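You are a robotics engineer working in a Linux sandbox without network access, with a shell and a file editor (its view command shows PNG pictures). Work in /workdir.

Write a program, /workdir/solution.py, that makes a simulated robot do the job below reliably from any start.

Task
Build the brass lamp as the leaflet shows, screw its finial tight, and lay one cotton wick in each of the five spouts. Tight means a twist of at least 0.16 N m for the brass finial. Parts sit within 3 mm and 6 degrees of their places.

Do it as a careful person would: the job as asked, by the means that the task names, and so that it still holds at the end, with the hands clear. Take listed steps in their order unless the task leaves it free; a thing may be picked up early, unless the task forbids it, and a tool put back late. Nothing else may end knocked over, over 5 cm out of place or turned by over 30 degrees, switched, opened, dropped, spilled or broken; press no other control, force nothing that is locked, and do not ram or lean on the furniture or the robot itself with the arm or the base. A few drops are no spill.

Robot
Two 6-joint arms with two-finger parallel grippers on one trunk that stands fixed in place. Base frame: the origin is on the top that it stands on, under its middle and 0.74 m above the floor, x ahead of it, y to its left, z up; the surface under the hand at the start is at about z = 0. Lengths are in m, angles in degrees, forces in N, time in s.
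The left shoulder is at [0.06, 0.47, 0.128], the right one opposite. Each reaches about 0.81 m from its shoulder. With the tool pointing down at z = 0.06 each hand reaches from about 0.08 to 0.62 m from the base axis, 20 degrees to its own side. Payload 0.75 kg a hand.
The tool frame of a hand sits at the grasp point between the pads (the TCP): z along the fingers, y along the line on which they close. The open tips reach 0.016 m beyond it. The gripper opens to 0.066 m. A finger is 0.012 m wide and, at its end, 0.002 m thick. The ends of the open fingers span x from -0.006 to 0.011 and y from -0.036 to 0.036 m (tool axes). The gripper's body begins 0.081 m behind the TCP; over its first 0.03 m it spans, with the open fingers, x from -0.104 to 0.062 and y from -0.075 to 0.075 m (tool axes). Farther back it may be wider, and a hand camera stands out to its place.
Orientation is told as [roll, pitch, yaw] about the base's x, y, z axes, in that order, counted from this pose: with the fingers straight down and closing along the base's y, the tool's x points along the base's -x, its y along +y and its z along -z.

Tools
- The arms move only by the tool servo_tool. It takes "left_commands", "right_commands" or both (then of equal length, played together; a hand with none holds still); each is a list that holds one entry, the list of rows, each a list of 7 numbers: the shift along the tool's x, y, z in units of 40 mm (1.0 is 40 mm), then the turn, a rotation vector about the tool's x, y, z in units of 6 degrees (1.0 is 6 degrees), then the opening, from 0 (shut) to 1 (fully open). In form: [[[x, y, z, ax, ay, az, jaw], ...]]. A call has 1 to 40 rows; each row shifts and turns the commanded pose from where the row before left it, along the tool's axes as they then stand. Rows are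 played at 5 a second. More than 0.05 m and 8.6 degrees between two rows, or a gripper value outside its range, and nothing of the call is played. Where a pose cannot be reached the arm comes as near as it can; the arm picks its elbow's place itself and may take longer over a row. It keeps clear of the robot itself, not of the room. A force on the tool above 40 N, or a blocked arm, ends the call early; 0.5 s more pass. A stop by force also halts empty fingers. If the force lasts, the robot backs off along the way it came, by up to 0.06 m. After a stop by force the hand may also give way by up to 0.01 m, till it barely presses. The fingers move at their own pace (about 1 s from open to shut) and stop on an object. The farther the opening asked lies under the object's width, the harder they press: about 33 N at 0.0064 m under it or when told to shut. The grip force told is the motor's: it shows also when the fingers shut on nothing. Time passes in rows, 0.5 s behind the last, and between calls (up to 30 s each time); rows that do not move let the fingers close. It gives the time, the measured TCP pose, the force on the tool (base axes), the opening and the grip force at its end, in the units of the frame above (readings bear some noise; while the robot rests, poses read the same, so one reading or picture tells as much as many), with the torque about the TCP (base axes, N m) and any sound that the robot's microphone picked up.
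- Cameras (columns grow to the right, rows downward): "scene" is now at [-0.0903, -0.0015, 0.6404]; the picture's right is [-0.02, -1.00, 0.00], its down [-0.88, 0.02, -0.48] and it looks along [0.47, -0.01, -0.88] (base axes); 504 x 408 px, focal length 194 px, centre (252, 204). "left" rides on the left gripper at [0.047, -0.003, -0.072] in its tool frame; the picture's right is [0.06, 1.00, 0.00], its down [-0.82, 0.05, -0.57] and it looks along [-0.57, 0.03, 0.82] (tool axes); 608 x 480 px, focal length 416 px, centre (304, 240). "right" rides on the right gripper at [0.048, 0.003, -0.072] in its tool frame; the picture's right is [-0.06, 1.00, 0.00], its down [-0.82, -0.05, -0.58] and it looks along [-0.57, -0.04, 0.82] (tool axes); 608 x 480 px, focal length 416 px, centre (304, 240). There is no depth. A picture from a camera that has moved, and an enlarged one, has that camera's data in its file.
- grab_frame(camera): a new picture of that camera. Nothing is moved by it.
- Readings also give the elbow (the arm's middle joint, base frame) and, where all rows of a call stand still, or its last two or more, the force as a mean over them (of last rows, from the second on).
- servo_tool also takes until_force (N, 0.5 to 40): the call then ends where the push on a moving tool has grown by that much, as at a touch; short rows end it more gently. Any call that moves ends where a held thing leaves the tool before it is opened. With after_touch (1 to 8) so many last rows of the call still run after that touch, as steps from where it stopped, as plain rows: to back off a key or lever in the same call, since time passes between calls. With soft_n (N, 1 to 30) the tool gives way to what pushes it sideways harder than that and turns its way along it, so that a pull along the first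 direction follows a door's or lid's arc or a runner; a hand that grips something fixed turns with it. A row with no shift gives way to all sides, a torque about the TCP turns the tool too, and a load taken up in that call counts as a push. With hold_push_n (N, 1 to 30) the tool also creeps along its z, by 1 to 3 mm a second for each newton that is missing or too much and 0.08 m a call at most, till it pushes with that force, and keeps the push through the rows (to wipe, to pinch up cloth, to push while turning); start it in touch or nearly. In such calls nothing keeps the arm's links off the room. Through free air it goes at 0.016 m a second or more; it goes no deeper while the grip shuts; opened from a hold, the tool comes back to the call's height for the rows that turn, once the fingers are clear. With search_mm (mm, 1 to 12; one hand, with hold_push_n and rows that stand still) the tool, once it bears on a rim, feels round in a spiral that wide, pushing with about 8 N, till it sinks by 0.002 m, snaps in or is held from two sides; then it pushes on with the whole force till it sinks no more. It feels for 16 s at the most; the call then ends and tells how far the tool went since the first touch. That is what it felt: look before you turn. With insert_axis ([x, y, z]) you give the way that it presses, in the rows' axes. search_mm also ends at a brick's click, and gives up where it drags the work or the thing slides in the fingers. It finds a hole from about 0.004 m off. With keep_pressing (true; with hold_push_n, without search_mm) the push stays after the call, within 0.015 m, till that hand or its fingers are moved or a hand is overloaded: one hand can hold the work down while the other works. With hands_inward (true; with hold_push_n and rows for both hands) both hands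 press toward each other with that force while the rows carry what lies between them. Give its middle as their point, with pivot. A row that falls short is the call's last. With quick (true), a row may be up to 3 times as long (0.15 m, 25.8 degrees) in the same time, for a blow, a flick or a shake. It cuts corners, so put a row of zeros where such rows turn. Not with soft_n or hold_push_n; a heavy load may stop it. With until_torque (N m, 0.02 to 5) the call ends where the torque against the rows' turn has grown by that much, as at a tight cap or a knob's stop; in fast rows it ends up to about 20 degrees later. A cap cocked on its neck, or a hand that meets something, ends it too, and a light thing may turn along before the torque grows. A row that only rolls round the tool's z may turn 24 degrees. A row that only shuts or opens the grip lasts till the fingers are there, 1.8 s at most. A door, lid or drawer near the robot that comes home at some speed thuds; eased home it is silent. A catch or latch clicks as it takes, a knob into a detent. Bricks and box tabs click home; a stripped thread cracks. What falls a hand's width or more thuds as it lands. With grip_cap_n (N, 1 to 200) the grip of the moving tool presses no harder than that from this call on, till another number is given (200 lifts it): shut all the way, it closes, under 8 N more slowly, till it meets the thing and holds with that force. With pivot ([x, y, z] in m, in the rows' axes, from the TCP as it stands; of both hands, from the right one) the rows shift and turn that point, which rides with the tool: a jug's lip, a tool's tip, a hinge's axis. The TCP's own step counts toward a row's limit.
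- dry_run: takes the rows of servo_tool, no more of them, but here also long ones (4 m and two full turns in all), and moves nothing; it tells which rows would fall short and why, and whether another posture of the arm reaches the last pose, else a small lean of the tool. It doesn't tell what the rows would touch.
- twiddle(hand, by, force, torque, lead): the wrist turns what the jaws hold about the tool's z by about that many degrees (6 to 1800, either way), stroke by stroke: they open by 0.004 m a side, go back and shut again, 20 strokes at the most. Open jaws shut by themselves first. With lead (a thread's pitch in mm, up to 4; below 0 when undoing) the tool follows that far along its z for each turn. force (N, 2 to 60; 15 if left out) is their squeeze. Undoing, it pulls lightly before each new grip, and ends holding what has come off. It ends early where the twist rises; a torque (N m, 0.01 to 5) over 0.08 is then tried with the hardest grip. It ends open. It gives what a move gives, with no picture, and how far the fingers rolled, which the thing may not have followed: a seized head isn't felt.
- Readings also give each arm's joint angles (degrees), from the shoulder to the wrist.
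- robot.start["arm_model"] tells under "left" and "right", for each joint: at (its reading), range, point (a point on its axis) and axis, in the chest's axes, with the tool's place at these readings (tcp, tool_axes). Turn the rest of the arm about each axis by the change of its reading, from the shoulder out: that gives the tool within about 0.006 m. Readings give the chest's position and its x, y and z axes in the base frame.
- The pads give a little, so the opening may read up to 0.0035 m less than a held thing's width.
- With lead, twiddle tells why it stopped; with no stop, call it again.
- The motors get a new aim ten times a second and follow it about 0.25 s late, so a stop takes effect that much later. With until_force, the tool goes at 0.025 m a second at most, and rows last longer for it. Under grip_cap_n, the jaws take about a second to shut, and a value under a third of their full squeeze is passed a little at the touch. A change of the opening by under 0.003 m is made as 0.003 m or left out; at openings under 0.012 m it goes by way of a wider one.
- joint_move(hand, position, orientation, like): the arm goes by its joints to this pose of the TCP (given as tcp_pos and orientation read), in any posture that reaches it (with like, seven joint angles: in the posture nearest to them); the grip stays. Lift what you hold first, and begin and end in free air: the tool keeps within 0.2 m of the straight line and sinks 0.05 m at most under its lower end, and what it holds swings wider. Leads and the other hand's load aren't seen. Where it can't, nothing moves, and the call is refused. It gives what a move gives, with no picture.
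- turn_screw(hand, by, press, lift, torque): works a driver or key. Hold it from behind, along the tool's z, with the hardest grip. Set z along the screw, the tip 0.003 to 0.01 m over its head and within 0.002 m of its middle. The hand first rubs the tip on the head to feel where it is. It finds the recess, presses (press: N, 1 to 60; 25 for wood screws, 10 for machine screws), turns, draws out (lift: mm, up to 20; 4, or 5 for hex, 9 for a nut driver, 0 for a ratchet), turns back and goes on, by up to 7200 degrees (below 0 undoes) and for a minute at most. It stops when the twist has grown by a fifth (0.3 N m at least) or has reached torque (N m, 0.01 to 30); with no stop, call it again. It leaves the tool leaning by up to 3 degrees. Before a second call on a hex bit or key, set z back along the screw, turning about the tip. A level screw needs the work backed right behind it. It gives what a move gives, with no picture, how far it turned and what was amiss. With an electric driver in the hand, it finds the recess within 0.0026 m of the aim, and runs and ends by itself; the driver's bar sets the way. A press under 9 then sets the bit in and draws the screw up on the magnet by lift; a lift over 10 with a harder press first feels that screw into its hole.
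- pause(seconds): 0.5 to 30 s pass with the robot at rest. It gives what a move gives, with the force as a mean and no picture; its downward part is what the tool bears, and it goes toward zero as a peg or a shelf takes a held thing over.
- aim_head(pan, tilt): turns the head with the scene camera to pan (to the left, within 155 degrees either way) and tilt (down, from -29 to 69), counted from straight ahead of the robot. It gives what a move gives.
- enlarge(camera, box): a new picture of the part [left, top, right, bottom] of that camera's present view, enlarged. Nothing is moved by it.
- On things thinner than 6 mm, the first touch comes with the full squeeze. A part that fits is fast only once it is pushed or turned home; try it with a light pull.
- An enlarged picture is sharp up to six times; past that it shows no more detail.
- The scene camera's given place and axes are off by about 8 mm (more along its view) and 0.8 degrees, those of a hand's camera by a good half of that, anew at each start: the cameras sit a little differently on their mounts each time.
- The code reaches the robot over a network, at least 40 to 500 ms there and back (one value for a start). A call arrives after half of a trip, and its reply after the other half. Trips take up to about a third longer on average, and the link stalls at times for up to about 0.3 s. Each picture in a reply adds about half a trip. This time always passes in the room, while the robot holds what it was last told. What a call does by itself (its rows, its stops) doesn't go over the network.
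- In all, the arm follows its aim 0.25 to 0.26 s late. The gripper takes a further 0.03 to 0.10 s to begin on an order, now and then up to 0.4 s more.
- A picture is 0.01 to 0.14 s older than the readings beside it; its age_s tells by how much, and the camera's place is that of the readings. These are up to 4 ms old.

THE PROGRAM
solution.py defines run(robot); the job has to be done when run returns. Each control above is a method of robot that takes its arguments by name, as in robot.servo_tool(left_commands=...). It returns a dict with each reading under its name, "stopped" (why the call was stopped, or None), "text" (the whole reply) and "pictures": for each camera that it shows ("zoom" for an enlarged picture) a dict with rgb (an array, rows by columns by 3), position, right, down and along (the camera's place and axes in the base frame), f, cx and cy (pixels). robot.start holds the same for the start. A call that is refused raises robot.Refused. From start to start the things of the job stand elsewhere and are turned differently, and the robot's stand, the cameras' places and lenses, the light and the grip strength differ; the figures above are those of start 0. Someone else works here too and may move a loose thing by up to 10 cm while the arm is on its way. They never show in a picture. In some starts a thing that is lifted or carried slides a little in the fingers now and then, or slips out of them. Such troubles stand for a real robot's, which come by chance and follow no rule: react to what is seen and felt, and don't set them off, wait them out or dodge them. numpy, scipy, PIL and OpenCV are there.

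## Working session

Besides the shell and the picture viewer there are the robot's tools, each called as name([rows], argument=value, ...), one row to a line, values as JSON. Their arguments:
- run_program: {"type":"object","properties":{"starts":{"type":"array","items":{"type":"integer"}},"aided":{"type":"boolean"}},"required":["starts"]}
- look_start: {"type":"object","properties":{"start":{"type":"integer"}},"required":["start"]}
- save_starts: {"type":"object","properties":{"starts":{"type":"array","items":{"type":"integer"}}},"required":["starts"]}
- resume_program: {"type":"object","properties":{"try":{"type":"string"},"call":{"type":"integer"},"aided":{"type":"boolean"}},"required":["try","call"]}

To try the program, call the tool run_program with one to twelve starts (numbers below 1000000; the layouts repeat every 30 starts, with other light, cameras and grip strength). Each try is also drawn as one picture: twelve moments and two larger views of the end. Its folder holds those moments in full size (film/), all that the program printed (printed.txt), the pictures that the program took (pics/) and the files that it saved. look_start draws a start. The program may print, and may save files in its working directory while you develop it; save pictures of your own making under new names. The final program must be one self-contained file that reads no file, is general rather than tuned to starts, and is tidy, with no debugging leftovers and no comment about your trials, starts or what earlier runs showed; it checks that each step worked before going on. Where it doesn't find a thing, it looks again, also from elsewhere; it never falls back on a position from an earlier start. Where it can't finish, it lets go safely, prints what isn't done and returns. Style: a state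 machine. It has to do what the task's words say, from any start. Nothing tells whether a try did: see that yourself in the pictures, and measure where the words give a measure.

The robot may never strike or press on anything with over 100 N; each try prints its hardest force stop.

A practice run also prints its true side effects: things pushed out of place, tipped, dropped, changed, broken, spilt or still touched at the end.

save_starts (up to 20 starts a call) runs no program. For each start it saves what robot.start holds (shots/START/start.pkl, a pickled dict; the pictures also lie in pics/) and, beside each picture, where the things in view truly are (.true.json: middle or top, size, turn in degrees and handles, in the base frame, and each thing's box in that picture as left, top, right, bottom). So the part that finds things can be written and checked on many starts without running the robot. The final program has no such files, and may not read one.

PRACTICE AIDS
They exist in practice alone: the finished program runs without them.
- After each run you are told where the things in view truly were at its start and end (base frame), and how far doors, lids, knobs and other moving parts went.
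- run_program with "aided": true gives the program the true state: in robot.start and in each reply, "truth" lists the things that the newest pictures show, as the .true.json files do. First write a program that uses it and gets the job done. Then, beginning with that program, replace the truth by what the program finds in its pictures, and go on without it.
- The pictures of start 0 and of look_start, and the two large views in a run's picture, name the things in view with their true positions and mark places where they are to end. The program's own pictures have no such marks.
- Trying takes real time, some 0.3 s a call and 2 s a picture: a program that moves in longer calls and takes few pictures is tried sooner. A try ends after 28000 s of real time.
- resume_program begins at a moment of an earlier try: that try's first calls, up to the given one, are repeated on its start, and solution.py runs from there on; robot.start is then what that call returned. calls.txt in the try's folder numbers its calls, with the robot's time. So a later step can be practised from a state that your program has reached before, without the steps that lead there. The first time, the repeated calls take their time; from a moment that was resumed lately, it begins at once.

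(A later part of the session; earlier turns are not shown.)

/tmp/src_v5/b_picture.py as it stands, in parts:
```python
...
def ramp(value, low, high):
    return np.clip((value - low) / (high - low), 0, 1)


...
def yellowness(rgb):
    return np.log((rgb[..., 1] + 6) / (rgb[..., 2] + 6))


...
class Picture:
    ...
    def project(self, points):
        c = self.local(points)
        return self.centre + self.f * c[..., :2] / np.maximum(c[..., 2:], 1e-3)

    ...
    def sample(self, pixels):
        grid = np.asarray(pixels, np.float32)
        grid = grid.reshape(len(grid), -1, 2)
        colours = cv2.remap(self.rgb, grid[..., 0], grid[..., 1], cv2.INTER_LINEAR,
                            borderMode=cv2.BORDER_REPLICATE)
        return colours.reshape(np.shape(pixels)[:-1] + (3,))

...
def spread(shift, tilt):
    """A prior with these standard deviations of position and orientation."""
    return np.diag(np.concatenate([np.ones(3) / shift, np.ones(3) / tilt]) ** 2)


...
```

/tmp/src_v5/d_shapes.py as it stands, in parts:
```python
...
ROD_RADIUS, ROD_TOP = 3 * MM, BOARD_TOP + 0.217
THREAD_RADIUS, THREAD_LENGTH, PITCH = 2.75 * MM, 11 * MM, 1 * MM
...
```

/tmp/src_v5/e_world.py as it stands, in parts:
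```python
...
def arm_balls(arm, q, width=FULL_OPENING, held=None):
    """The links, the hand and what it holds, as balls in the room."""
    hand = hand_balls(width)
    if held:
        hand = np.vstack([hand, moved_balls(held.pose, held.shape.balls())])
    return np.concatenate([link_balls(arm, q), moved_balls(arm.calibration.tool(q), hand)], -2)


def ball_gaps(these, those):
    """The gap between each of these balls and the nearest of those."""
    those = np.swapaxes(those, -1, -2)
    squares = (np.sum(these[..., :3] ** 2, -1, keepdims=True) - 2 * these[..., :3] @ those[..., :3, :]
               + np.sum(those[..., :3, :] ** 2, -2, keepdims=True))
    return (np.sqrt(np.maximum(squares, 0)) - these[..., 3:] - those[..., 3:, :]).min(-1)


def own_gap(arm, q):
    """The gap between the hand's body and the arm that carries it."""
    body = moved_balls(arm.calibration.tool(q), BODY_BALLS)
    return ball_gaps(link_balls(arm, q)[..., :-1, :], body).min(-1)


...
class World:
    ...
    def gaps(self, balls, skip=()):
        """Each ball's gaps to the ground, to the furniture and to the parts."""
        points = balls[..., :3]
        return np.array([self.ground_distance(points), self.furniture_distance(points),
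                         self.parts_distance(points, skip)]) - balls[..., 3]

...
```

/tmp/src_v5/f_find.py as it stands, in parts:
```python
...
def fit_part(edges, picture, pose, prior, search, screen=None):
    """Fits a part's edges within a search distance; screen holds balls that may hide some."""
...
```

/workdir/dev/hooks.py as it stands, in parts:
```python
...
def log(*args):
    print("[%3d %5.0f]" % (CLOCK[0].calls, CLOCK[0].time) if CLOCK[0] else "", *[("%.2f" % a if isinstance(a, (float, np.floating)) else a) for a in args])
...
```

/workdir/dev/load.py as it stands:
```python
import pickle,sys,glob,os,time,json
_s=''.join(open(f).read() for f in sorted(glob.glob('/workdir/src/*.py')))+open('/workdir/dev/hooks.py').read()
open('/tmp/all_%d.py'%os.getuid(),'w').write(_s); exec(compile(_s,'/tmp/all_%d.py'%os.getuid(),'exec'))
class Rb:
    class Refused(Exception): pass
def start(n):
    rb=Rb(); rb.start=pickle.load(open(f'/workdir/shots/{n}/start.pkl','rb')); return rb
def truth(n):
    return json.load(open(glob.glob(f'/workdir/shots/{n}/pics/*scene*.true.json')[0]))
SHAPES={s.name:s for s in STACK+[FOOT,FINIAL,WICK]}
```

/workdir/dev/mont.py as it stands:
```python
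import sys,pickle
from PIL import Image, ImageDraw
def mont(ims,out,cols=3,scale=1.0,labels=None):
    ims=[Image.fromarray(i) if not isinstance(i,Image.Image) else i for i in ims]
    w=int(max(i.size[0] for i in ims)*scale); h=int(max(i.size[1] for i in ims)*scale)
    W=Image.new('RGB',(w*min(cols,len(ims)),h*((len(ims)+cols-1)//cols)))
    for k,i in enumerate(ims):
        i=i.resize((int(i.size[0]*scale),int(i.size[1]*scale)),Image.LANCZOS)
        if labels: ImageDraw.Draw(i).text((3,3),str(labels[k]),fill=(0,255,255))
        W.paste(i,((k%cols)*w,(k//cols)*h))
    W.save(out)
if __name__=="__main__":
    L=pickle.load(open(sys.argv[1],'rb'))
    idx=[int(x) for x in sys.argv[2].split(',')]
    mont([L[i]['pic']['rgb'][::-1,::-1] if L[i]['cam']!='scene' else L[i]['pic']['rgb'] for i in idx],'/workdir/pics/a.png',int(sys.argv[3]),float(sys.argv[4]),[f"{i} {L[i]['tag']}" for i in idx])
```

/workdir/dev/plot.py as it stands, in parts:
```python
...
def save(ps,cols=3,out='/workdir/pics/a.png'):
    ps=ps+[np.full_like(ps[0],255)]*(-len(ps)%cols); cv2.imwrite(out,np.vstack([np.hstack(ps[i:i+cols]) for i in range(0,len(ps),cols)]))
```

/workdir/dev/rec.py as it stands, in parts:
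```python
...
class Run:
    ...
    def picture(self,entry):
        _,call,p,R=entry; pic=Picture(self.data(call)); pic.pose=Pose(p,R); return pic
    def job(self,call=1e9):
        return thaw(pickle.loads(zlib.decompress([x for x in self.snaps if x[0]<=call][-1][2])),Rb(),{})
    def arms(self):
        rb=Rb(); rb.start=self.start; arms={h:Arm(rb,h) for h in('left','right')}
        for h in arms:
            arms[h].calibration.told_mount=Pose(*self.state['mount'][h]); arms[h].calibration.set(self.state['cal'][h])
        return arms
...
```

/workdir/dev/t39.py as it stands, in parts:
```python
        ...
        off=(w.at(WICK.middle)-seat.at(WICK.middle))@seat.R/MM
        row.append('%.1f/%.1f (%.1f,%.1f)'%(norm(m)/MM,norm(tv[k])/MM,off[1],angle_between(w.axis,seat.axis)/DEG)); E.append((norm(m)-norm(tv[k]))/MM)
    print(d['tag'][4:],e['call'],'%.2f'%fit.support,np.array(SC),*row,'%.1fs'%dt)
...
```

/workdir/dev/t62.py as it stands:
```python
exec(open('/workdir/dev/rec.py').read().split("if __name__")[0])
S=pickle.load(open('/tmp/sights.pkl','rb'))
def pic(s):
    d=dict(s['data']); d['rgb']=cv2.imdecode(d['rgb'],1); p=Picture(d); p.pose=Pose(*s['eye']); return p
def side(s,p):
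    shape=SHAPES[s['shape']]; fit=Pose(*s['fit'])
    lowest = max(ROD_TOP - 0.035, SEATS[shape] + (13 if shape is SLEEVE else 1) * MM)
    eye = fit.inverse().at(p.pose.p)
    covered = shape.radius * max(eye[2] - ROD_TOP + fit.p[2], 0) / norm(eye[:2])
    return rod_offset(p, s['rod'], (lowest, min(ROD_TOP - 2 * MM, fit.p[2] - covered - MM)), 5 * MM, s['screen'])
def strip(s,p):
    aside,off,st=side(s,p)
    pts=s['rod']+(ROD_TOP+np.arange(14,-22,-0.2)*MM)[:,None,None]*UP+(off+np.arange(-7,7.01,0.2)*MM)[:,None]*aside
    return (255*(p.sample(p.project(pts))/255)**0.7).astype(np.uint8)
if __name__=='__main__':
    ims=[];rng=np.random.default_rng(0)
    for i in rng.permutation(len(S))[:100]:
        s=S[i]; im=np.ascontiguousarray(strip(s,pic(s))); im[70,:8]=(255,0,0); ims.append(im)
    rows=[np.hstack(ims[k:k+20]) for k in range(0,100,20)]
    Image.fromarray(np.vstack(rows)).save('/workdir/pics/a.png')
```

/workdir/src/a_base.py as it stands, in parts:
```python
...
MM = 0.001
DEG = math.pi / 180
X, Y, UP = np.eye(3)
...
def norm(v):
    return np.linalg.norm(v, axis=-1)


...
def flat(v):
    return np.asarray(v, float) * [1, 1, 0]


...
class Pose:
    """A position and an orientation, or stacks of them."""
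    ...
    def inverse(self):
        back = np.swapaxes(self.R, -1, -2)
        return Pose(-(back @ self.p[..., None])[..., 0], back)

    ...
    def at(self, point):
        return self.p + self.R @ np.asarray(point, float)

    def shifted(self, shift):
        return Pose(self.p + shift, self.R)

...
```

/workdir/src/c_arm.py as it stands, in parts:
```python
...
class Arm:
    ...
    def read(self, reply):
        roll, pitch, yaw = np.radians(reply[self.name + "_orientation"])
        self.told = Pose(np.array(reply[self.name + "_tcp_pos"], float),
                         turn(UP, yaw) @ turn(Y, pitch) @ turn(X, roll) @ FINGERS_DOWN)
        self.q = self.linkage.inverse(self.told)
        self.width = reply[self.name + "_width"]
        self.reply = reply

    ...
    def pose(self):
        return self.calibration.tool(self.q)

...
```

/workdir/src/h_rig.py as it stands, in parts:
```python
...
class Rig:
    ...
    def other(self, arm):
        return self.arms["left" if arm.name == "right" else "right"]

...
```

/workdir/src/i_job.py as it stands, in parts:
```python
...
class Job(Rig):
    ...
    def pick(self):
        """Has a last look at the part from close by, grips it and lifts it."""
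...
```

```bash
cd /workdir; cat > dev/t63.py <<'E'
exec(open('/workdir/dev/rec.py').read().split("if __name__")[0])
tag,c0,c1=sys.argv[1],int(sys.argv[2]),int(sys.argv[3])
r=Run(tag); job=r.job(c0); W=job.world
for c in range(c0,c1+1):
    name,args,rep=r.record[c-1]
    if isinstance(rep,str): print(c,name,rep); continue
    rows=[v[0] for k,v in args.items() if k.endswith('commands')]
    print(c,name,[k for k in args],len(rows[0]) if rows else '',rep.get('time'))
    if 'left_tcp_pos' in rep:
        for a in job.arms.values(): a.read(rep)
        hand=[k[:-9] for k in args if k.endswith('commands')] or [args.get('hand')]
        if hand[0]:
            a=job.arms[hand[0]]
            print('    q',np.degrees(a.q).round(1),'p',a.pose.p/MM,'F',rep[a.name+'_contact_force'],'gaps',W.gaps(arm_balls(a,a.q,a.width,a.held)).min(-1)/MM,'own %.0f'%(own_gap(a,a.q)/MM),'other %.0f'%(ball_gaps(arm_balls(a,a.q,a.width),arm_balls(job.other(a),job.other(a).q)).min()/MM))
    for l in rep['text'].split('\n'):
        if 'reach' in l or 'stopped' in l or 'short' in l: print('    ',l)
    for k in r.kept:
        if k.get('kind')=='move' and k['call']==c and len(sys.argv)>4: print(np.degrees(k['path']).round(1))
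E
python dev/t63.py 018_start54 370 378 1; python dev/t63.py 018_start58 280 284 1; python dev/t63.py 018_start82 300 304 1
```

```text
370 enlarge ['camera', 'box']  None
371 servo_tool ['left_commands'] 40 811.1
    q [-81.3  60.1  40.   49.8  43.9 -72.1] p [ 279.53 -234.04   62.34] F [4.1, -34.8, -9.9] gaps [12.35 66.88 23.33] own 77 other 208
372 servo_tool ['left_commands'] 3 812.2
    q [-81.   58.4  44.9  52.8  41.5 -75.7] p [ 282.13 -227.81   55.24] F [-1.8, 14.5, 0.2] gaps [ 5.35 69.11 17.15] own 77 other 216
     stopped in row 2 (left hand): the force on the tool passed its limit at 40 N (the readings are from after the stop); the commanded pose is now the measured one
373 pause ['seconds']  813.4
374 joint_move ['hand', 'position', 'orientation', 'like']  814.3
    q [-81.   58.5  44.7  52.3  41.8 -75.2] p [ 281.75 -227.85   55.58] F [-1.3, 10.4, -2.4] gaps [ 5.62 69.05 17.71] own 77 other 216
375 servo_tool ['left_commands'] 33 825.0
    q [ -59.2   -3.8  132.2  -42.7   28.8 -134.8] p [190.2  106.51  75.02] F [3.5, -6.8, -2.5] gaps [41.26 80.63 60.  ] own 72 other 511
[[ -81.8   58.2   43.3   51.    42.7  -73.6]
 [ -83.3   57.6   40.5   48.2   44.6  -70.6]
 [ -84.9   57.    37.7   45.5   46.4  -67.5]
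 [ -86.4   56.4   35.    42.8   48.2  -64.5]
 [ -87.9   55.8   32.3   40.1   50.   -61.5]
 [ -87.7   52.7   34.7   35.9   50.6  -62.9]
 [ -87.    48.9   38.5   31.2   50.8  -65.6]
 [ -86.4   45.1   42.4   26.6   51.   -68.2]
 [ -85.7   41.3   46.2   21.9   51.2  -70.8]
 [ -85.1   37.5   50.    17.3   51.4  -73.5]
 [ -84.4   33.7   53.9   12.6   51.6  -76.1]
 [ -83.8   29.9   57.7    8.    51.8  -78.7]
 [ -83.1   26.1   61.5    3.4   52.   -81.4]
 [ -82.5   22.3   65.3   -1.3   52.2  -84. ]
 [ -81.8   18.5   69.2   -6.    52.4  -86.6]
 [ -81.2   14.7   73.   -10.6   52.7  -89.3]
 [ -80.5   10.9   76.9  -15.3   52.9  -91.9]
 [ -79.8    7.1   80.7  -19.9   53.1  -94.6]
 [ -79.2    3.3   84.6  -24.6   53.3  -97.2]
 [ -78.5   -0.6   88.4  -29.3   53.5  -99.9]
 [ -77.2   -2.2   92.4  -31.9   52.2 -102.8]
 [ -75.4   -2.4   96.4  -33.    49.8 -106. ]
 [ -73.5   -2.5  100.3  -34.1   47.5 -109.1]
 [ -71.8   -2.6  104.3  -35.2   45.2 -112.1]
 [ -70.    -2.7  108.1  -36.3   42.9 -115.2]
 [ -68.2   -2.9  112.   -37.4   40.6 -118.2]
 [ -66.5   -3.   115.9  -38.5   38.3 -121.2]
 [ -64.7   -3.1  119.7  -39.6   36.1 -124.2]
 [ -63.    -3.2  123.5  -40.7   33.8 -127.2]
 [ -61.2   -3.4  127.3  -41.7   31.6 -130.1]
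 [ -59.5   -3.5  131.   -42.8   29.4 -133.1]
 [ -59.    -3.5  132.3  -43.1   28.7 -134.1]]
376 servo_tool ['left_commands'] 10 827.7
    q [ -58.8    2.6  135.2  -55.7   22.3 -119.6] p [191.67 107.22  33.16] F [0.0, -0.6, 3.8] gaps [-0.59 77.49 60.  ] own 76 other 529
[[ -59.2   -3.5  132.4  -43.3   28.4 -134.1]
 [ -59.2   -2.8  132.7  -44.4   27.6 -132.7]
 [ -59.2   -2.1  133.1  -45.6   26.8 -131.3]
 [ -59.1   -1.4  133.5  -46.9   26.1 -129.8]
 [ -59.1   -0.7  133.8  -48.3   25.3 -128.3]
 [ -59.1    0.1  134.1  -49.7   24.6 -126.6]
 [ -59.1    0.8  134.4  -51.3   23.9 -124.9]
 [ -59.     1.6  134.7  -52.8   23.2 -123.1]
 [ -59.     2.3  135.   -54.5   22.6 -121.2]
 [ -59.     2.6  135.   -55.1   22.3 -120.6]]
377 servo_tool ['left_commands'] 2 829.1
    q [ -58.8    2.6  135.2  -55.7   22.3 -119.8] p [191.67 107.53  32.87] F [1.8, -1.1, 1.7] gaps [-0.88 77.48 60.  ] own 76 other 529
378 servo_tool ['left_commands'] 5 830.8
    q [ -55.5   -7.4  135.6  -44.    30.6 -130.2] p [195.38 130.56  78.39] F [-0.3, -2.4, -4.1] gaps [44.65 81.6  60.  ] own 71 other 531
[[ -58.4    1.3  135.3  -53.8   23.3 -121.5]
 [ -57.6   -1.4  135.6  -50.3   25.4 -124.7]
 [ -56.7   -4.   135.7  -47.3   27.6 -127.5]
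 [ -55.8   -6.5  135.6  -44.7   30.  -129.9]
 [ -55.5   -7.4  135.6  -43.9   30.8 -130.6]]
280 enlarge ['camera', 'box']  None
281 servo_tool ['left_commands'] 21 585.9
    q [ -91.1   23.5   84.5   16.8   78.3 -116.8] p [123.32  24.33  97.59] F [0.3, -11.3, -0.5] gaps [68.27  6.06 20.11] own 46 other 396
[[ -13.7  -18.2   98.3    0.4   81.2   -4.2]
 [ -20.9  -14.6   95.     1.2   83.6  -12.7]
 [ -27.9  -11.2   91.9    1.9   86.   -20.9]
 [ -34.7   -7.9   88.9    2.7   88.3  -28.8]
 [ -41.2   -4.6   86.     3.4   90.6  -36.6]
 [ -47.7   -1.4   83.1    4.1   92.8  -44.1]
 [ -53.9    1.7   80.3    4.8   94.9  -51.5]
 [ -60.     4.7   77.6    5.4   97.   -58.7]
 [ -66.     7.7   74.9    6.1   99.1  -65.7]
 [ -71.9   10.6   72.3    6.7  101.1  -72.6]
 [ -77.7   13.4   69.7    7.4  103.1  -79.4]
 [ -83.3   16.2   67.2    8.   105.   -86. ]
 [ -87.6   19.7   64.3    9.1  105.4  -91.5]
 [ -88.3   24.9   60.5   11.4  101.6  -93.8]
 [ -88.9   30.2   56.6   13.8   97.7  -96.2]
 [ -89.6   35.6   52.7   16.2   93.8  -98.6]
 [ -90.1   32.6   61.3   16.6   89.2 -104. ]
 [ -90.6   28.8   71.3   16.7   84.5 -109.6]
 [ -91.    25.    81.2   16.9   79.9 -115.3]
 [ -91.2   23.7   84.4   17.    78.4 -117.1]]
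282 enlarge ['camera', 'box']  None
283 servo_tool ['left_commands'] 7 588.1
    q [ -94.6   28.3   88.9   28.3   74.5 -131.7] p [131.12  26.54  55.36] F [-0.3, -2.9, 2.1] gaps [ 24.15 -25.64   8.96] own 42 other 410
     left hand out of reach, approached as far as the arm can: row 5 (row 5: the arm would meet the robot's body; short by 0.006 m and 2.0 degrees)
284 pause ['seconds']  589.3
300 enlarge ['camera', 'box']  None
301 servo_tool ['left_commands'] 16 577.0
    q [-99.8  20.4 110.4  47.3  74.   40.9] p [137.69 113.39  62.04] F [1.7, 5.8, 0.1] gaps [42.27  5.15 42.27] own 69 other 261
[[-57.5  17.1  58.4   1.  100.7 123.2]
 [-62.7  11.   67.5   3.   95.6 121.6]
 [-67.9   4.8  76.8   5.   90.4 120. ]
 [-73.1  -1.4  86.    7.1  85.3 118.4]
 [-76.4  -3.3  91.6  10.   82.4 113.2]
 [-78.4  -1.7  94.5  13.8  81.3 105.1]
 [-80.5  -0.2  97.5  17.8  80.2  96.6]
 [-82.6   1.5 100.7  22.   79.   87.6]
 [-84.9   3.2 103.9  26.3  77.7  78.3]
 [-87.1   4.9 107.2  30.6  76.5  69.1]
 [-89.4   6.7 110.5  34.9  75.2  59.8]
 [-91.6   8.4 113.7  39.3  74.   50.5]
 [-94.4  11.4 115.3  43.3  73.2  43.2]
 [-98.5  18.  111.9  46.3  73.5  41.5]
 [-99.8  20.1 110.8  47.3  73.7  41. ]]
302 enlarge ['camera', 'box']  None
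303 servo_tool ['left_commands'] 6 578.6
    q [-98.7  21.  111.1  48.   72.2  40.3] p [144.67 113.52  54.29] F [-0.9, -0.7, 2.1] gaps [35.18  4.08 32.16] own 70 other 260
     left hand out of reach, approached as far as the arm can: row 2 (row 2: the arm would meet the robot's body; short by 0.005 m and 0.0 degrees)
304 pause ['seconds']  579.7
```

```bash
cd /workdir; cat > dev/t64.py <<'E'
import glob,re,numpy as np,collections
for d in sorted(glob.glob('/workdir/runs/01[78]*')):
    seqs=[];cur=[];last=None
    for l in open(d+'/printed.txt'):
        m=re.match(r'\[ *(\d+) +\d+\] +settle \[(.*)\]',l)
        if m:
            c=int(m.group(1)); v=np.array(m.group(2).split(),float)
            if last is not None and c==last+1: cur.append(v)
            else:
                if cur: seqs.append(cur)
                cur=[v]
            last=c
    seqs.append(cur)
    n=[len(s) for s in seqs]
    print(d[-11:],len(seqs),collections.Counter(n).most_common())
    for s in seqs:
        if len(s)>=5: print('      z',[round(v[2],1) for v in s],'xy',[round(float(np.hypot(*v[:2])),1) for v in s])
E
python dev/t64.py | sed 's/np.float64//g; s/(\([-0-9.]*\))/\1/g' | cut -c1-200
```

```text
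017_start36 38 [(1, 21), (3, 6), (4, 6), (2, 4), (6, 1)]
      z [2.8, 2.0, 1.3, 1.4, 1.7, -1.0] xy [1.4, 1.0, 0.4, 0.4, 0.4, 0.5]
017_start38 38 [(1, 29), (2, 7), (5, 1), (3, 1)]
      z [0.6, 1.4, 1.4, 1.4, 1.4] xy [0.5, 0.4, 0.8, 0.7, 0.5]
017_start39 51 [(1, 29), (3, 10), (2, 5), (4, 4), (5, 2), (6, 1)]
      z [2.4, -3.0, 1.9, 2.2, 1.3, 1.3] xy [1.0, 0.6, 0.5, 0.7, 0.3, 0.3]
      z [13.4, 4.3, 3.9, 12.4, 11.8] xy [4.6, 2.9, 2.9, 0.6, 1.0]
      z [2.1, -2.9, -0.3, 2.2, -0.4] xy [0.7, 0.3, 0.3, 0.7, 0.5]
017_start40 50 [(1, 25), (3, 9), (2, 7), (4, 3), (6, 2), (8, 2), (9, 1), (5, 1)]
      z [3.3, 1.4, -0.3, 1.2, -1.2, -0.8] xy [1.9, 2.2, 1.2, 0.8, 1.6, 0.9]
      z [1.6, 1.7, 1.4, 1.3, 1.3, 1.2, 1.2, 1.2, 1.2] xy [0.5, 1.7, 1.6, 1.8, 1.7, 1.6, 1.6, 1.6, 1.6]
      z [3.4, 3.4, 3.3, 3.3, 3.2, 3.2, 3.2, 3.2] xy [2.2, 2.4, 2.2, 1.6, 1.4, 1.4, 1.5, 1.5]
      z [2.9, 2.9, 2.8, 2.7, 2.8, 2.8, 2.8, 2.8] xy [2.2, 1.0, 1.2, 1.1, 1.0, 1.0, 1.0, 1.6]
      z [2.0, -4.0, 2.5, 2.4, -0.0, -1.1] xy [1.0, 1.0, 0.4, 1.5, 1.4, 0.6]
      z [1.8, 0.5, 1.9, 2.0, 0.1] xy [1.0, 2.6, 0.1, 1.4, 1.0]
017_start41 39 [(1, 14), (3, 11), (2, 9), (4, 3), (5, 1), (6, 1)]
      z [0.8, 1.1, 1.8, 2.0, 2.4] xy [0.9, 1.1, 1.1, 1.0, 1.0]
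      z [-3.0, 2.3, -4.2, -0.3, 0.5, -0.2] xy [1.5, 0.5, 0.8, 0.9, 1.2, 0.3]
017_start42 42 [(1, 24), (2, 11), (3, 3), (4, 2), (7, 1), (11, 1)]
      z [0.9, 2.6, 2.5, 2.5, 2.5, 2.2, 2.0] xy [0.6, 0.4, 0.2, 0.1, 0.1, 0.1, 0.2]
      z [2.6, 3.0, 1.5, 3.6, 3.4, 1.8, 1.0, 0.7, 0.1, 0.2, 0.2] xy [1.3, 1.0, 0.2, 2.1, 2.0, 2.5, 2.7, 3.0, 3.1, 3.0, 2.8]
017_start45 39 [(1, 26), (2, 8), (3, 4), (5, 1)]
      z [1.5, 1.5, 1.5, 1.4, 1.3] xy [0.3, 0.6, 0.6, 0.7, 0.5]
017_start46 38 [(1, 18), (2, 8), (3, 5), (4, 5), (5, 2)]
      z [-3.3, 1.8, 0.9, -0.9, 0.3] xy [1.3, 1.6, 1.5, 1.1, 1.0]
      z [1.5, 1.1, 1.3, 1.2, 1.1] xy [0.7, 1.0, 1.0, 1.0, 0.8]
017_start47 40 [(1, 26), (2, 7), (3, 5), (4, 1), (5, 1)]
      z [2.6, -1.0, -0.9, 0.8, -0.2] xy [0.9, 1.5, 1.4, 1.0, 0.4]
017_start49 1 [(0, 1)]
017_start50 38 [(1, 28), (2, 5), (3, 3), (4, 2)]
017_start51 38 [(1, 20), (2, 8), (3, 6), (4, 2), (6, 1), (11, 1)]
      z [3.6, 3.5, -0.1, 1.2, 1.4, -0.3] xy [1.1, 0.5, 0.7, 0.4, 0.4, 1.0]
      z [3.8, -1.2, -1.5, 5.2, 5.1, 5.0, 4.8, 4.8, 4.0, 3.2, 2.7] xy [0.7, 2.2, 2.1, 2.3, 1.6, 1.6, 1.7, 1.8, 1.8, 2.2, 2.4]
018_start53 43 [(1, 27), (2, 9), (4, 5), (3, 1), (5, 1)]
      z [1.8, -0.9, 1.6, 1.2, -0.1] xy [1.6, 1.9, 0.8, 0.4, 0.3]
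018_start54 44 [(1, 22), (2, 12), (3, 5), (4, 2), (6, 1), (8, 1), (5, 1)]
      z [2.8, 0.1, 1.6, 1.0, 1.1, 0.9] xy [1.1, 0.8, 1.6, 1.4, 1.5, 0.3]
      z [2.8, -3.1, -0.0, 2.8, 1.3, -1.0, 3.2, 1.8] xy [0.4, 0.8, 1.4, 0.9, 0.8, 1.1, 1.5, 0.2]
      z [2.6, -0.8, 1.7, 1.8, 0.4] xy [1.0, 0.5, 0.6, 0.4, 0.2]
018_start55 43 [(1, 33), (2, 5), (3, 4), (5, 1)]
      z [-3.7, 3.4, -3.4, 1.6, -1.4] xy [1.2, 0.6, 0.9, 0.9, 0.5]
018_start56 38 [(1, 27), (2, 7), (5, 1), (3, 1), (4, 1), (8, 1)]
      z [2.0, -2.9, 0.6, 2.4, -0.9] xy [0.1, 0.4, 0.3, 0.2, 0.1]
      z [2.0, -0.9, 2.5, 2.0, 2.1, 2.0, 2.0, 1.9] xy [0.4, 0.1, 0.7, 0.6, 0.5, 0.2, 0.3, 0.1]
018_start58 44 [(1, 26), (3, 8), (2, 6), (6, 2), (5, 1), (4, 1)]
      z [-0.2, -2.2, 2.6, -0.4, 1.6] xy [1.0, 0.6, 0.9, 1.6, 0.6]
      z [1.6, 1.1, 2.4, 1.3, 1.5, 0.6] xy [1.4, 1.4, 0.4, 0.5, 0.4, 0.9]
      z [1.7, -0.7, 1.7, -1.2, 1.1, 0.1] xy [1.2, 1.5, 0.7, 0.6, 1.5, 1.2]
018_start59 38 [(1, 27), (3, 6), (4, 3), (6, 1), (7, 1)]
      z [1.6, 1.6, 1.7, 1.6, -2.1, -2.0] xy [2.6, 2.5, 2.4, 2.4, 2.6, 2.0]
      z [2.0, -1.6, 1.7, -2.3, 1.8, 2.3, 0.3] xy [1.8, 1.5, 0.9, 0.5, 0.3, 1.1, 0.6]
018_start61 39 [(1, 24), (2, 8), (3, 5), (4, 2)]
018_start69 42 [(1, 21), (2, 7), (3, 6), (4, 4), (5, 2), (6, 2)]
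      z [1.7, 2.0, 0.2, 5.0, -1.1] xy [2.0, 2.0, 1.2, 1.3, 1.0]
      z [5.6, 0.8, 1.6, 1.9, 1.8, 0.8] xy [1.0, 1.1, 1.9, 1.0, 0.6, 0.2]
      z [1.2, 2.7, 2.6, -1.6, -1.5, 0.4] xy [0.7, 1.2, 0.7, 0.7, 1.0, 1.1]
      z [4.6, 0.2, 2.3, -1.1, 0.6] xy [1.4, 1.3, 0.8, 1.3, 0.3]
018_start72 40 [(1, 24), (2, 10), (5, 3), (3, 1), (4, 1), (6, 1)]
      z [1.7, -3.6, -0.0, 1.4, 1.9] xy [1.0, 0.2, 1.1, 1.2, 0.4]
      z [2.4, 1.4, 1.3, -0.9, 0.9] xy [1.5, 0.6, 0.6, 1.2, 0.4]
      z [1.7, 2.5, 2.2, 1.8, 1.6, 1.5] xy [0.2, 0.8, 0.7, 0.5, 0.5, 0.3]
      z [1.8, 1.9, 1.8, 1.9, -0.2] xy [1.4, 1.0, 0.9, 0.8, 0.4]
018_start73 21 [(1, 20), (3, 1)]
018_start79 43 [(1, 23), (3, 8), (5, 5), (2, 4), (4, 2), (9, 1)]
      z [-4.3, -2.7, 3.7, 2.6, 1.2] xy [0.1, 0.5, 0.2, 1.1, 0.7]
      z [1.2, -5.2, 3.1, 3.2, -1.5] xy [1.6, 0.5, 0.9, 1.1, 0.6]
      z [1.8, -0.9, 2.1, 1.3, 1.0] xy [1.4, 0.8, 0.5, 0.3, 0.3]
      z [-0.2, 3.0, 1.3, 0.8, 1.0, 0.7, 0.6, 0.6, 1.0] xy [1.9, 2.8, 2.9, 3.0, 3.0, 3.1, 3.1, 2.5, 2.4]
      z [2.6, -0.2, 1.5, 1.6, 0.5] xy [2.2, 0.9, 0.2, 0.2, 0.2]
      z [1.6, 1.1, -1.2, -1.2, -0.3] xy [0.6, 0.7, 0.4, 0.8, 0.6]
018_start82 37 [(1, 29), (2, 4), (3, 3), (4, 1)]
```

```bash
cd /workdir; cat > dev/t65.py <<'E'
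exec(open('/workdir/dev/t62.py').read().split("if __name__=='__main__':\n    ims")[0])
def refit(s,p):
    shape=SHAPES[s['shape']]; pose=Pose(*s['pose']); best=None
    base=Pose(np.array([*Pose(*s['fit']).p[:2],pose.p[2]]),pose.R)
    fits=[]
    for rise in (0,-6,6,-11,11):
        fits.append(fit_part(shape.outline,p,base.shifted(rise*MM*UP),spread(2.5*MM,4*DEG),5*MM,s['screen']))
    return fits
out=[]
for i,s in enumerate(S):
    p=pic(s); fits=refit(s,p)
    out.append([(f.support,f.count,f.pose.p,f.pose.R) for f in fits])
pickle.dump(out,open('/tmp/refits.pkl','wb'))
for s,o in zip(S,out):
    sup=np.array([x[0] for x in o]); dz=np.array([x[2][2]-s['pose'][0][2] for x in o])/MM
    if sup[0]<0.45 or sup.max()>sup[0]+0.1: print(s['tag'],s['call'],s['shape'],sup,dz.round(1))
E
OMP_NUM_THREADS=1 python dev/t65.py | cut -c1-160
```

```text
016_start0 140 small collar [0.28 0.11 0.23 0.07 0.16] [  1.7  -5.2   2.  -10.8  10.3]
016_start0 243 top sleeve [0.17 0.26 0.73 0.09 0.16] [-1.4 -0.8  0.9 -6.3  3.8]
016_start0 247 top sleeve [0.29 0.14 0.27 0.18 0.28] [ 5.6 -9.2  5.7 -9.8  7.7]
016_start1 126 large collar [0.38 0.21 0.29 0.22 0.07] [ 0.9 -6.   2.7 -6.6  9.9]
016_start14 223 oil dish [0.41 0.45 0.04 0.46 0.17] [-5.3 -5.5  7.2 -5.8 11.3]
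016_start14 225 oil dish [0.25 0.52 0.18 0.53 0.16] [-4.2 -5.2  5.3 -5.9 15.3]
016_start2 55 bell piece [0.46 0.13 0.81 0.06 0.9 ] [  4.1  -4.2   4.8 -11.1   4.3]
016_start2 288 finial [0.44 0.43 0.5  0.24 0.26] [-1.4 -1.6 -0.2 -7.3 14.2]
016_start22 223 oil dish [0.44 0.17 0.14 0.18 0.16] [-0.7 -2.7  7.9 -8.6  8.8]
016_start22 293 finial [0.45 0.19 0.46 0.21 0.4 ] [ 1.5  1.5  1.6 -3.8  1.6]
016_start5 56 bell piece [0.39 0.09 0.88 0.03 0.88] [  6.8   1.    7.  -14.1   7. ]
016_start5 86 large collar [0.64 0.18 0.86 0.13 0.17] [ 2.3 -2.   3.1 -9.1 10.3]
016_start5 286 top sleeve [0.25 0.6  0.24 0.14 0.14] [-5.2 -4.  -2.9 -5.2  4.5]
016_start5 288 top sleeve [0.24 0.42 0.18 0.33 0.21] [-6.2 -5.6  3.3 -6.1  8.9]
016_start5 289 top sleeve [0.22 0.33 0.21 0.08 0.28] [-4.8 -5.3  2.9 -7.8  5.7]
016_start5 290 top sleeve [0.39 0.37 0.27 0.2  0.29] [ -4.6  -5.4   3.2 -11.3   4.2]
016_start7 59 bell piece [0.35 0.08 0.91 0.13 0.91] [ 5.5 -1.3  6.1 -6.6  6.1]
017_start40 258 top sleeve [0.37 0.35 0.4  0.29 0.32] [-2.3 -6.9 -2.3 -6.5  2.3]
017_start40 270 top sleeve [0.17 0.17 0.44 0.09 0.59] [ 0.9 -7.2 10.2 -5.3 13.4]
017_start40 307 finial [0.37 0.39 0.32 0.38 0.29] [-4.3 -6.4  7.8 -6.9  9.8]
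017_start45 254 top sleeve [0.33 0.13 0.16 0.15 0.2 ] [ -1.4  -5.2   4.6 -10.6   6.4]
017_start45 290 finial [0.43 0.14 0.47 0.38 0.16] [-0.7 -8.2 -0.1  0.3 14.4]
017_start46 311 finial [0.41 0.21 0.38 0.31 0.21] [-1.2 -5.2  4.9 -6.2  8.2]
017_start50 208 oil dish [0.36 0.55 0.05 0.4  0.08] [-4.  -5.5  7.5 -6.1 14.1]
018_start54 164 small collar [0.21 0.79 0.19 0.05 0.17] [ -3.4  -4.8   2.  -13.3   7.1]
018_start54 166 small collar [0.02 0.47 0.08 0.43 0.05] [-4.  -7.9  4.4 -8.2  5.8]
018_start54 167 small collar [0.16 0.4  0.13 0.47 0.02] [-0.7 -8.1  4.5 -8.2 10.7]
018_start54 169 small collar [0.14 0.09 0.07 0.68 0.05] [ 0.5 -8.2  4.5 -9.3  7.1]
018_start54 222 stem bead [0.37 0.37 0.12 0.05 0.16] [-2.9 -2.9  3.1 -9.4  8. ]
018_start54 311 top sleeve [0.1  0.08 0.72 0.22 0.71] [ -0.7  -2.3   7.2 -14.9   7.3]
018_start54 313 top sleeve [0.13 0.11 0.19 0.16 0.27] [ -2.3 -13.7   5.7 -12.7  13.5]
018_start54 315 top sleeve [0.29 0.2  0.96 0.05 0.95] [  2.8  -3.1   7.7 -14.9   7.9]
018_start54 317 top sleeve [0.56 0.1  0.84 0.16 0.85] [ 5.2 -3.7  6.9 -9.2  7.4]
018_start56 287 finial [0.41 0.31 0.36 0.3  0.42] [-1.1 -5.1  5.5 -7.6  7.8]
018_start56 289 finial [0.45 0.22 0.31 0.24 0.33] [-0.3 -5.1  5.1 -6.3  7.5]
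018_start61 324 finial [0.22 0.21 0.57 0.15 0.55] [-0.4 -8.   7.1 -8.3  7.1]
018_start61 326 finial [0.32 0.19 0.64 0.11 0.47] [ -0.6  -7.1   7.5 -13.    9. ]
018_start61 328 finial [0.25 0.14 0.65 0.17 0.49] [-1.  -6.   7.8 -7.5  9.4]
018_start61 356 finial [0.45 0.17 0.65 0.21 0.36] [ 5.7 -7.5  6.  -9.  11.7]
018_start61 360 finial [0.23 0.18 0.68 0.19 0.58] [-2.3 -6.7  7.1 -7.1  8.3]
018_start61 361 finial [0.25 0.2  0.68 0.17 0.55] [-2.1 -6.2  7.6 -7.2  8.3]
018_start69 85 bell piece [0.37 0.07 0.54 0.07 0.53] [  5.4  -2.4   5.4 -11.3   5.4]
018_start69 146 vase piece [0.72 0.72 0.72 0.1  0.85] [ 1.6  1.6  1.6 -7.1  2.3]
018_start72 304 finial [0.45 0.23 0.45 0.22 0.4 ] [ 0.6 -4.6 -0.1 -6.6  4.3]
018_start73 52 bell piece [0.47 0.14 0.83 0.13 0.83] [ 4.6 -3.5  4.9 -2.   4.9]
018_start73 54 bell piece [0.3  0.07 0.83 0.04 0.83] [  6.2  -3.1   5.8 -10.8   5.8]
018_start73 55 bell piece [0.31 0.08 0.84 0.04 0.84] [  6.9  -2.7   6.4 -10.1   6.4]
018_start79 55 bell piece [0.48 0.12 0.87 0.02 0.86] [ 9.5  1.8  9.6 -9.5  9.6]
018_start79 189 stem bead [0.82 0.96 0.85 0.13 0.82] [  2.    2.2   2.1 -17.2   2.2]
018_start79 240 oil dish [0.23 0.68 0.06 0.68 0.1 ] [-3.3 -6.   5.  -6.2  7. ]
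018_start79 242 oil dish [0.03 0.53 0.14 0.55 0.05] [-0.9 -7.7  7.6 -7.7  7.8]
018_start79 244 oil dish [0.12 0.57 0.06 0.6  0.1 ] [ 1.  -9.2  3.4 -9.2 10.1]
018_start79 299 top sleeve [0.28 0.17 0.27 0.11 0.32] [ 3.  -4.   3.2 -7.9  8. ]
```

```bash
cd /workdir; cat > dev/t66.py <<'E'
exec(open('/workdir/dev/t62.py').read().split("if __name__=='__main__':\n    ims")[0])
F=pickle.load(open('/tmp/refits.pkl','rb'))
def rod_tip(picture, foot, aside, ceiling):
    """The height of the rod's tip in a picture, if that is plainly under the ceiling, and how plain it is."""
    step = 0.25 * MM
    heights = np.arange(ROD_TOP - 14 * MM, ROD_TOP + 12 * MM, step)
    offsets = np.array([-4.4, -3.8, -1.8, -1.2, -0.6, 0, 0.6, 1.2, 1.8, 3.8, 4.4]) * MM
    strip = np.log(picture.sample(picture.project(foot + heights[:, None, None] * UP + offsets[:, None] * aside)) + 12)
    left, core, right = strip[:, :2].mean(1), strip[:, 2:-2], strip[:, -2:].mean(1)
    stands_out = np.minimum(np.minimum(norm(core - left[:, None]), norm(core - right[:, None])).mean(1), 0.35)
    sums = np.concatenate([[0], np.cumsum(stands_out)])
    tips = np.arange(20, len(heights) - 6)
    below, above = (sums[tips] - sums[tips - 20]) / 20, (sums[tips + 6] - sums[tips]) / 6
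    score = (below - above) / (below + above + 0.05) * (heights[tips + 6] < ceiling)
    best = np.argmax(score)
    return heights[tips[best]], score[best]
R=[];ims=[]
for s,o in zip(S,F):
    p=pic(s); b=max(o,key=lambda x:x[0]); s['fit']=(b[2],b[3]); shape=SHAPES[s['shape']]; fit=Pose(*s['fit'])
    aside,off,st=side(s,p)
    eye = fit.inverse().at(p.pose.p)
    covered = shape.radius * max(eye[2], 0) / norm(eye[:2])
    slope=(p.pose.p[2]-ROD_TOP)/norm(flat(p.pose.p-s['rod']))
    h,sc=rod_tip(p,s['rod']+off*aside,aside,fit.p[2]-covered-0.5*MM)
    R.append((s['tag'],s['call'],s['shape'],s['cam'],b[0],(fit.p[2]-s['pose'][0][2])/MM,(h-ROD_TOP)/MM,sc,slope,(fit.p[2]-covered-ROD_TOP)/MM))
    im=np.ascontiguousarray(strip(s,p)); y=int(round((14-(h-ROD_TOP)/MM)/0.2)); im[max(y,0):y+1,:16]=(255,0,0); im[max(y,0):y+1,-16:]=(255,0,0)
    cv2.putText(im,'%.2f'%sc,(2,172),0,0.45,(0,255,255),1); ims.append(im)
sc=np.array([r[7] for r in R]); print(np.percentile(sc,[5,10,25,50,75]))
pickle.dump(R,open('/tmp/tips.pkl','wb'))
order=np.argsort(sc); pick=order[np.linspace(0,len(order)*0.7,100).astype(int)]
rows=[np.hstack([ims[i] for i in pick[k:k+20]]) for k in range(0,100,20)]
Image.fromarray(np.vstack(rows)).save('/workdir/pics/a.png')
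E
OMP_NUM_THREADS=1 python dev/t66.py
```

```text
[-0.    0.    0.26  0.65  0.77]
```

View /workdir/pics/a.png

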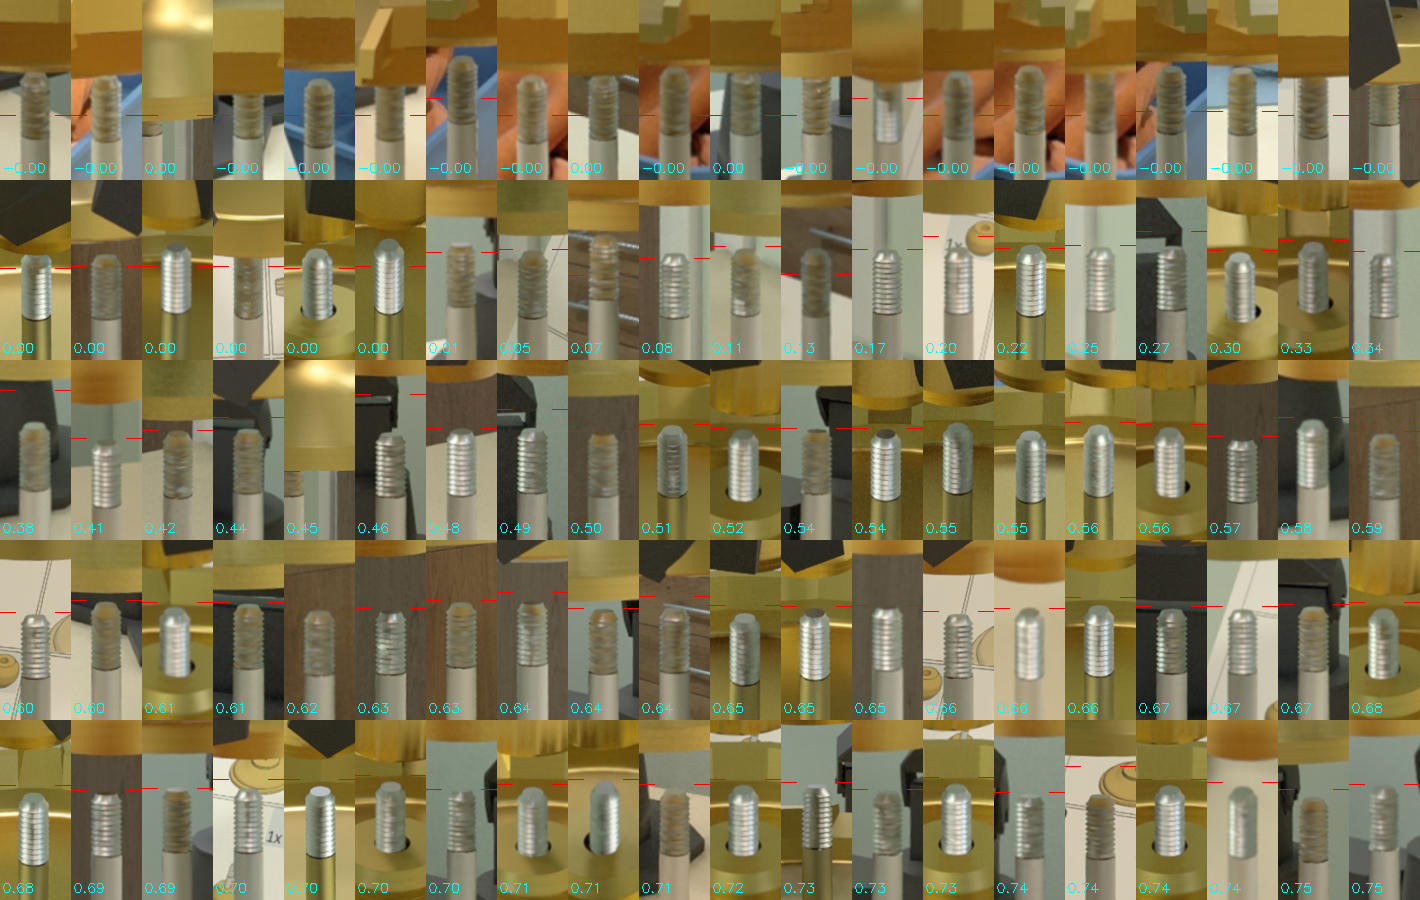

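```bash
cd /workdir; cat > dev/t67.py <<'E'
exec(open('/workdir/dev/t62.py').read().split("if __name__=='__main__':\n    ims")[0])
F=pickle.load(open('/tmp/refits.pkl','rb'))
def thread_rise(picture, foot, aside):
    """How much higher than expected the steel thread shows against brass, and how plainly."""
    step = 0.25 * MM
    heights = ROD_TOP - THREAD_LENGTH / 2 - 0.5*MM + np.arange(-68, 69) * step
    colours = picture.sample(picture.project(
        foot + heights[:, None, None] * UP + np.linspace(-1.2, 1.2, 5)[:, None] * MM * aside))
    steel = ramp(yellowness(colours), 0.55, 0.3).mean(1)
    kernel = np.concatenate([np.full(8, -1 / 16), np.full(49, 1 / 49), np.full(8, -1 / 16)])
    response = np.correlate(steel, kernel)
    return (np.argmax(response) - len(response) // 2) * step, response.max()
R=[];ims=[]
for s,o in zip(S,F):
    if s['shape'] not in('finial','top sleeve'): continue
    p=pic(s); b=max(o,key=lambda x:x[0]); s['fit']=(b[2],b[3]); shape=SHAPES[s['shape']]; fit=Pose(*s['fit'])
    aside,off,st=side(s,p)
    h,sc=thread_rise(p,s['rod']+off*aside,aside)
    R.append((s['tag'],s['call'],s['shape'],s['cam'],b[0],(fit.p[2]-s['pose'][0][2])/MM,h/MM,sc))
    im=np.ascontiguousarray(strip(s,p)); y=int(round((14-h/MM)/0.2)); im[max(y,0):y+1,:16]=(255,0,0); im[max(y,0):y+1,-16:]=(255,0,0)
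    cv2.putText(im,'%.2f'%sc,(2,172),0,0.45,(0,255,255),1); ims.append(im)
sc=np.array([r[7] for r in R]); print(len(R),np.percentile(sc,[5,10,25,50,75]))
order=np.argsort(sc); pick=order[:80]
rows=[np.hstack([ims[i] for i in pick[k:k+20]]) for k in range(0,80,20)]
Image.fromarray(np.vstack(rows)).save('/workdir/pics/a.png')
import collections
by=collections.defaultdict(list)
for r in R:
    if r[2]=='finial': by[r[0]].append('%.1f/%.1f'%(r[6],r[5]-r[6]))
for k,v in by.items(): print(k,*v)
E
OMP_NUM_THREADS=1 python dev/t67.py
```

```text
130 [0.49 0.49 0.51 0.54 0.59]
016_start0 -1.5/1.3 -0.5/1.6
016_start1 -0.8/2.2 -0.8/2.8
016_start13 0.0/1.2 -1.2/-0.0
016_start14 0.0/1.5 -2.0/3.7 -1.2/2.6 -1.5/3.4
016_start18 -0.8/0.3 -1.2/1.3
016_start2 -1.5/1.3
016_start22 -1.0/2.6 -0.8/6.1
016_start3 0.0/2.1
016_start4 -0.8/1.9 -1.0/4.3
016_start5 -0.2/-1.0 -0.2/-4.4
017_start36 0.0/1.0 -1.8/2.6
017_start38 1.2/0.5 -1.0/3.2
017_start39 -0.5/1.5 -2.0/4.0
017_start40 -0.2/-5.0 -2.8/-3.7 -1.2/0.7 -1.0/2.6
017_start41 -2.2/2.8
017_start42 0.2/1.8 -0.8/3.6
017_start45 -1.0/0.9 -1.5/-1.2
017_start46 -1.8/-1.9 -2.0/0.8
017_start47 0.0/2.0 -2.0/3.6
017_start50 -0.5/3.1 -0.2/4.3
017_start51 -1.8/0.5
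018_start53 -2.5/-0.7
018_start54 1.5/1.0 3.2/2.3
018_start55 1.8/1.6 -1.8/5.1
018_start56 -1.0/0.7 -1.0/8.8 -1.5/1.2
018_start58 -0.8/-0.4 -0.8/-1.9
018_start59 -1.2/1.3 -1.5/5.0
018_start61 -1.0/8.1 -0.8/8.3 -1.2/9.1 -0.8/9.0 -1.0/7.0 -1.0/7.4 -0.8/7.8 -0.8/8.4
018_start69 -0.8/1.3 -1.2/1.6
018_start72 0.2/0.2 0.2/1.0 1.5/-0.9 0.0/0.6
018_start79 -0.8/0.2
```

View /workdir/pics/a.png

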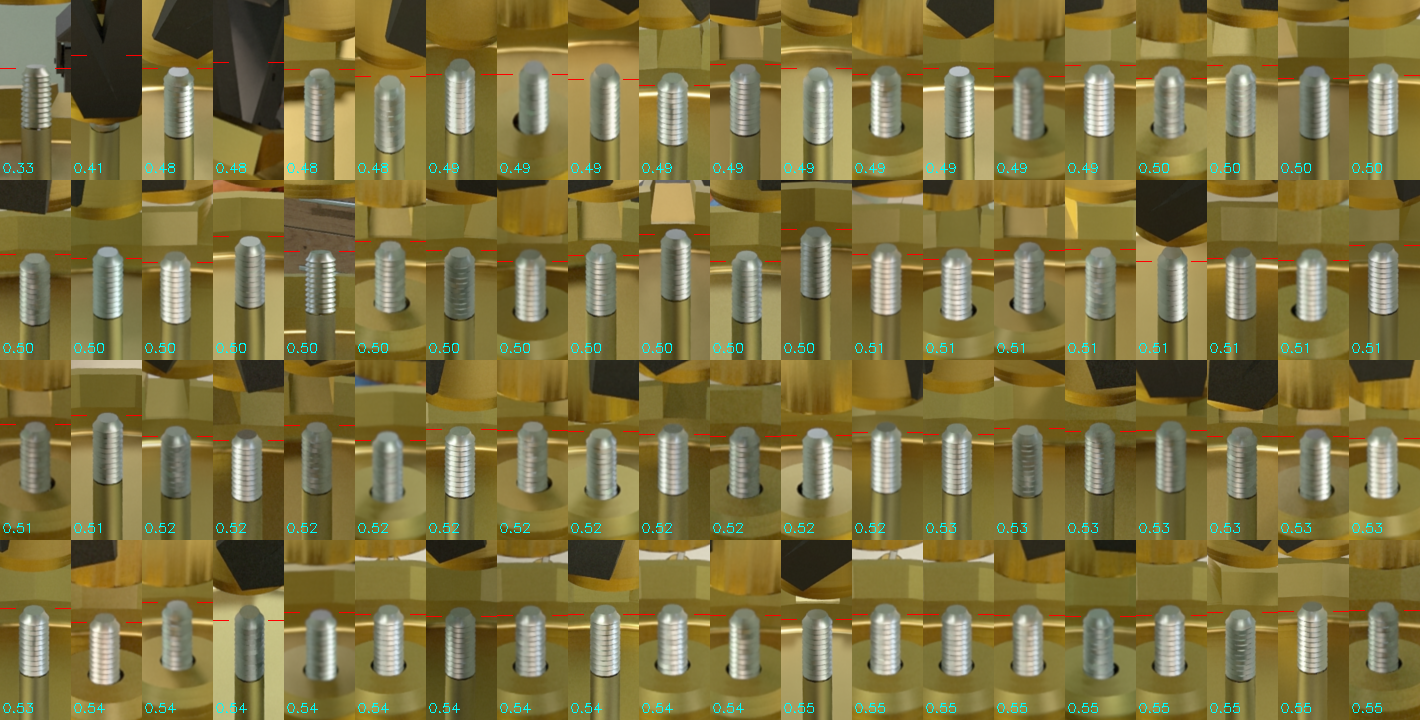

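```bash
cd /workdir; for d in runs/01[678]_*; do echo -n "${d:5} "; grep -A400 "STATE start_finial" $d/printed.txt | grep -E "pressed|wiggled|turned on|pulled|STATE screw" | head -14 | awk '/STATE screw/{exit} {print}' | sed -E 's/^\[[ 0-9]+\] +//; s/\] .*//; s/(pressed|wiggled|turned on|pulled) \[ *[-0-9.]+ +[-0-9.]+ +/\1 /' | tr '\n' ';'; echo; done
```

```text
016_start0 pressed -0.65;wiggled -5.3 ;turned on -6.41;pulled -6.27;
016_start1 pressed -5.17;turned on -6.14;pulled -6.09;
016_start13 pressed -1.64;wiggled -4.96;turned on -6.23;pulled -6.06;
016_start14 pressed -3.48;turned on -4.45;pulled 0.3 ;pressed -5.48;turned on -5.54;pulled -5.47;
016_start18 pressed -3.58;turned on -4.27;pulled -4.23;
016_start2 pressed -5.54;turned on -5.55;pulled -5.34;
016_start22 pressed -1.23;wiggled -5.69;turned on -7.88;pulled -7.73;
016_start27 
016_start3 pressed -3.64;turned on -5.88;pulled -5.83;
016_start4 pressed -0.94;wiggled -5.91;turned on -6.39;pulled -6.24;
016_start5 pressed 2.25;wiggled -2.71;turned on -2.54;pulled -2.57;
016_start7 
017_start36 pressed 0.44;wiggled -2.4 ;turned on -4.99;pulled -5.02;
017_start38 pressed -0.81;wiggled -5.81;turned on -6.19;pulled -6.15;
017_start39 pressed -1.2 ;wiggled -6.14;turned on -7.14;pulled -7.16;
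017_start40 pressed -0.77;wiggled -0.79;wiggled -0.94;turned on -0.65;pulled -0.66;pressed -1.67;wiggled -1.68;wiggled -2.21;turned on -2.04;pulled -2.05;
017_start41 pressed -0.03;wiggled -5.03;turned on -5.51;pulled -5.22;
017_start42 pressed -0.85;wiggled -3.75;turned on -6.37;pulled -6.25;
017_start45 pressed -0.01;wiggled -3.33;turned on -4.99;pulled -5.14;
017_start46 pressed 1.09;wiggled -1.85;wiggled -4.35;turned on -5.13;pulled -5.1 ;
017_start47 pressed -6.17;turned on -6.87;pulled -6.88;
017_start49 
017_start50 pressed -3.51;turned on -5.75;pulled -5.29;
017_start51 pressed -5.02;turned on -6.28;pulled -6.1 ;
018_start53 pressed -4.8 ;turned on -4.88;pulled -4.89;
018_start54 pressed -5.45;turned on -6.13;pulled -6.04;
018_start55 pressed -3.42;turned on -6.59;pulled -6.46;
018_start56 pressed -4.47;turned on -4.51;pulled -4.09;
018_start58 pressed 0.45;wiggled -4.13;turned on -5.75;pulled -5.71;
018_start59 pressed -3.79;turned on -4.07;pulled -3.9 ;
018_start61 
018_start69 pressed -0.73;wiggled -4.63;turned on -4.85;pulled -4.4 ;
018_start72 pressed -2.52;turned on -4.76;pulled 1.24;pressed -0.41;wiggled -4.84;turned on -5.26;pulled -5.05;
018_start73 
018_start79 pressed -3.47;turned on -4.11;pulled -3.87;
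018_start82 
```

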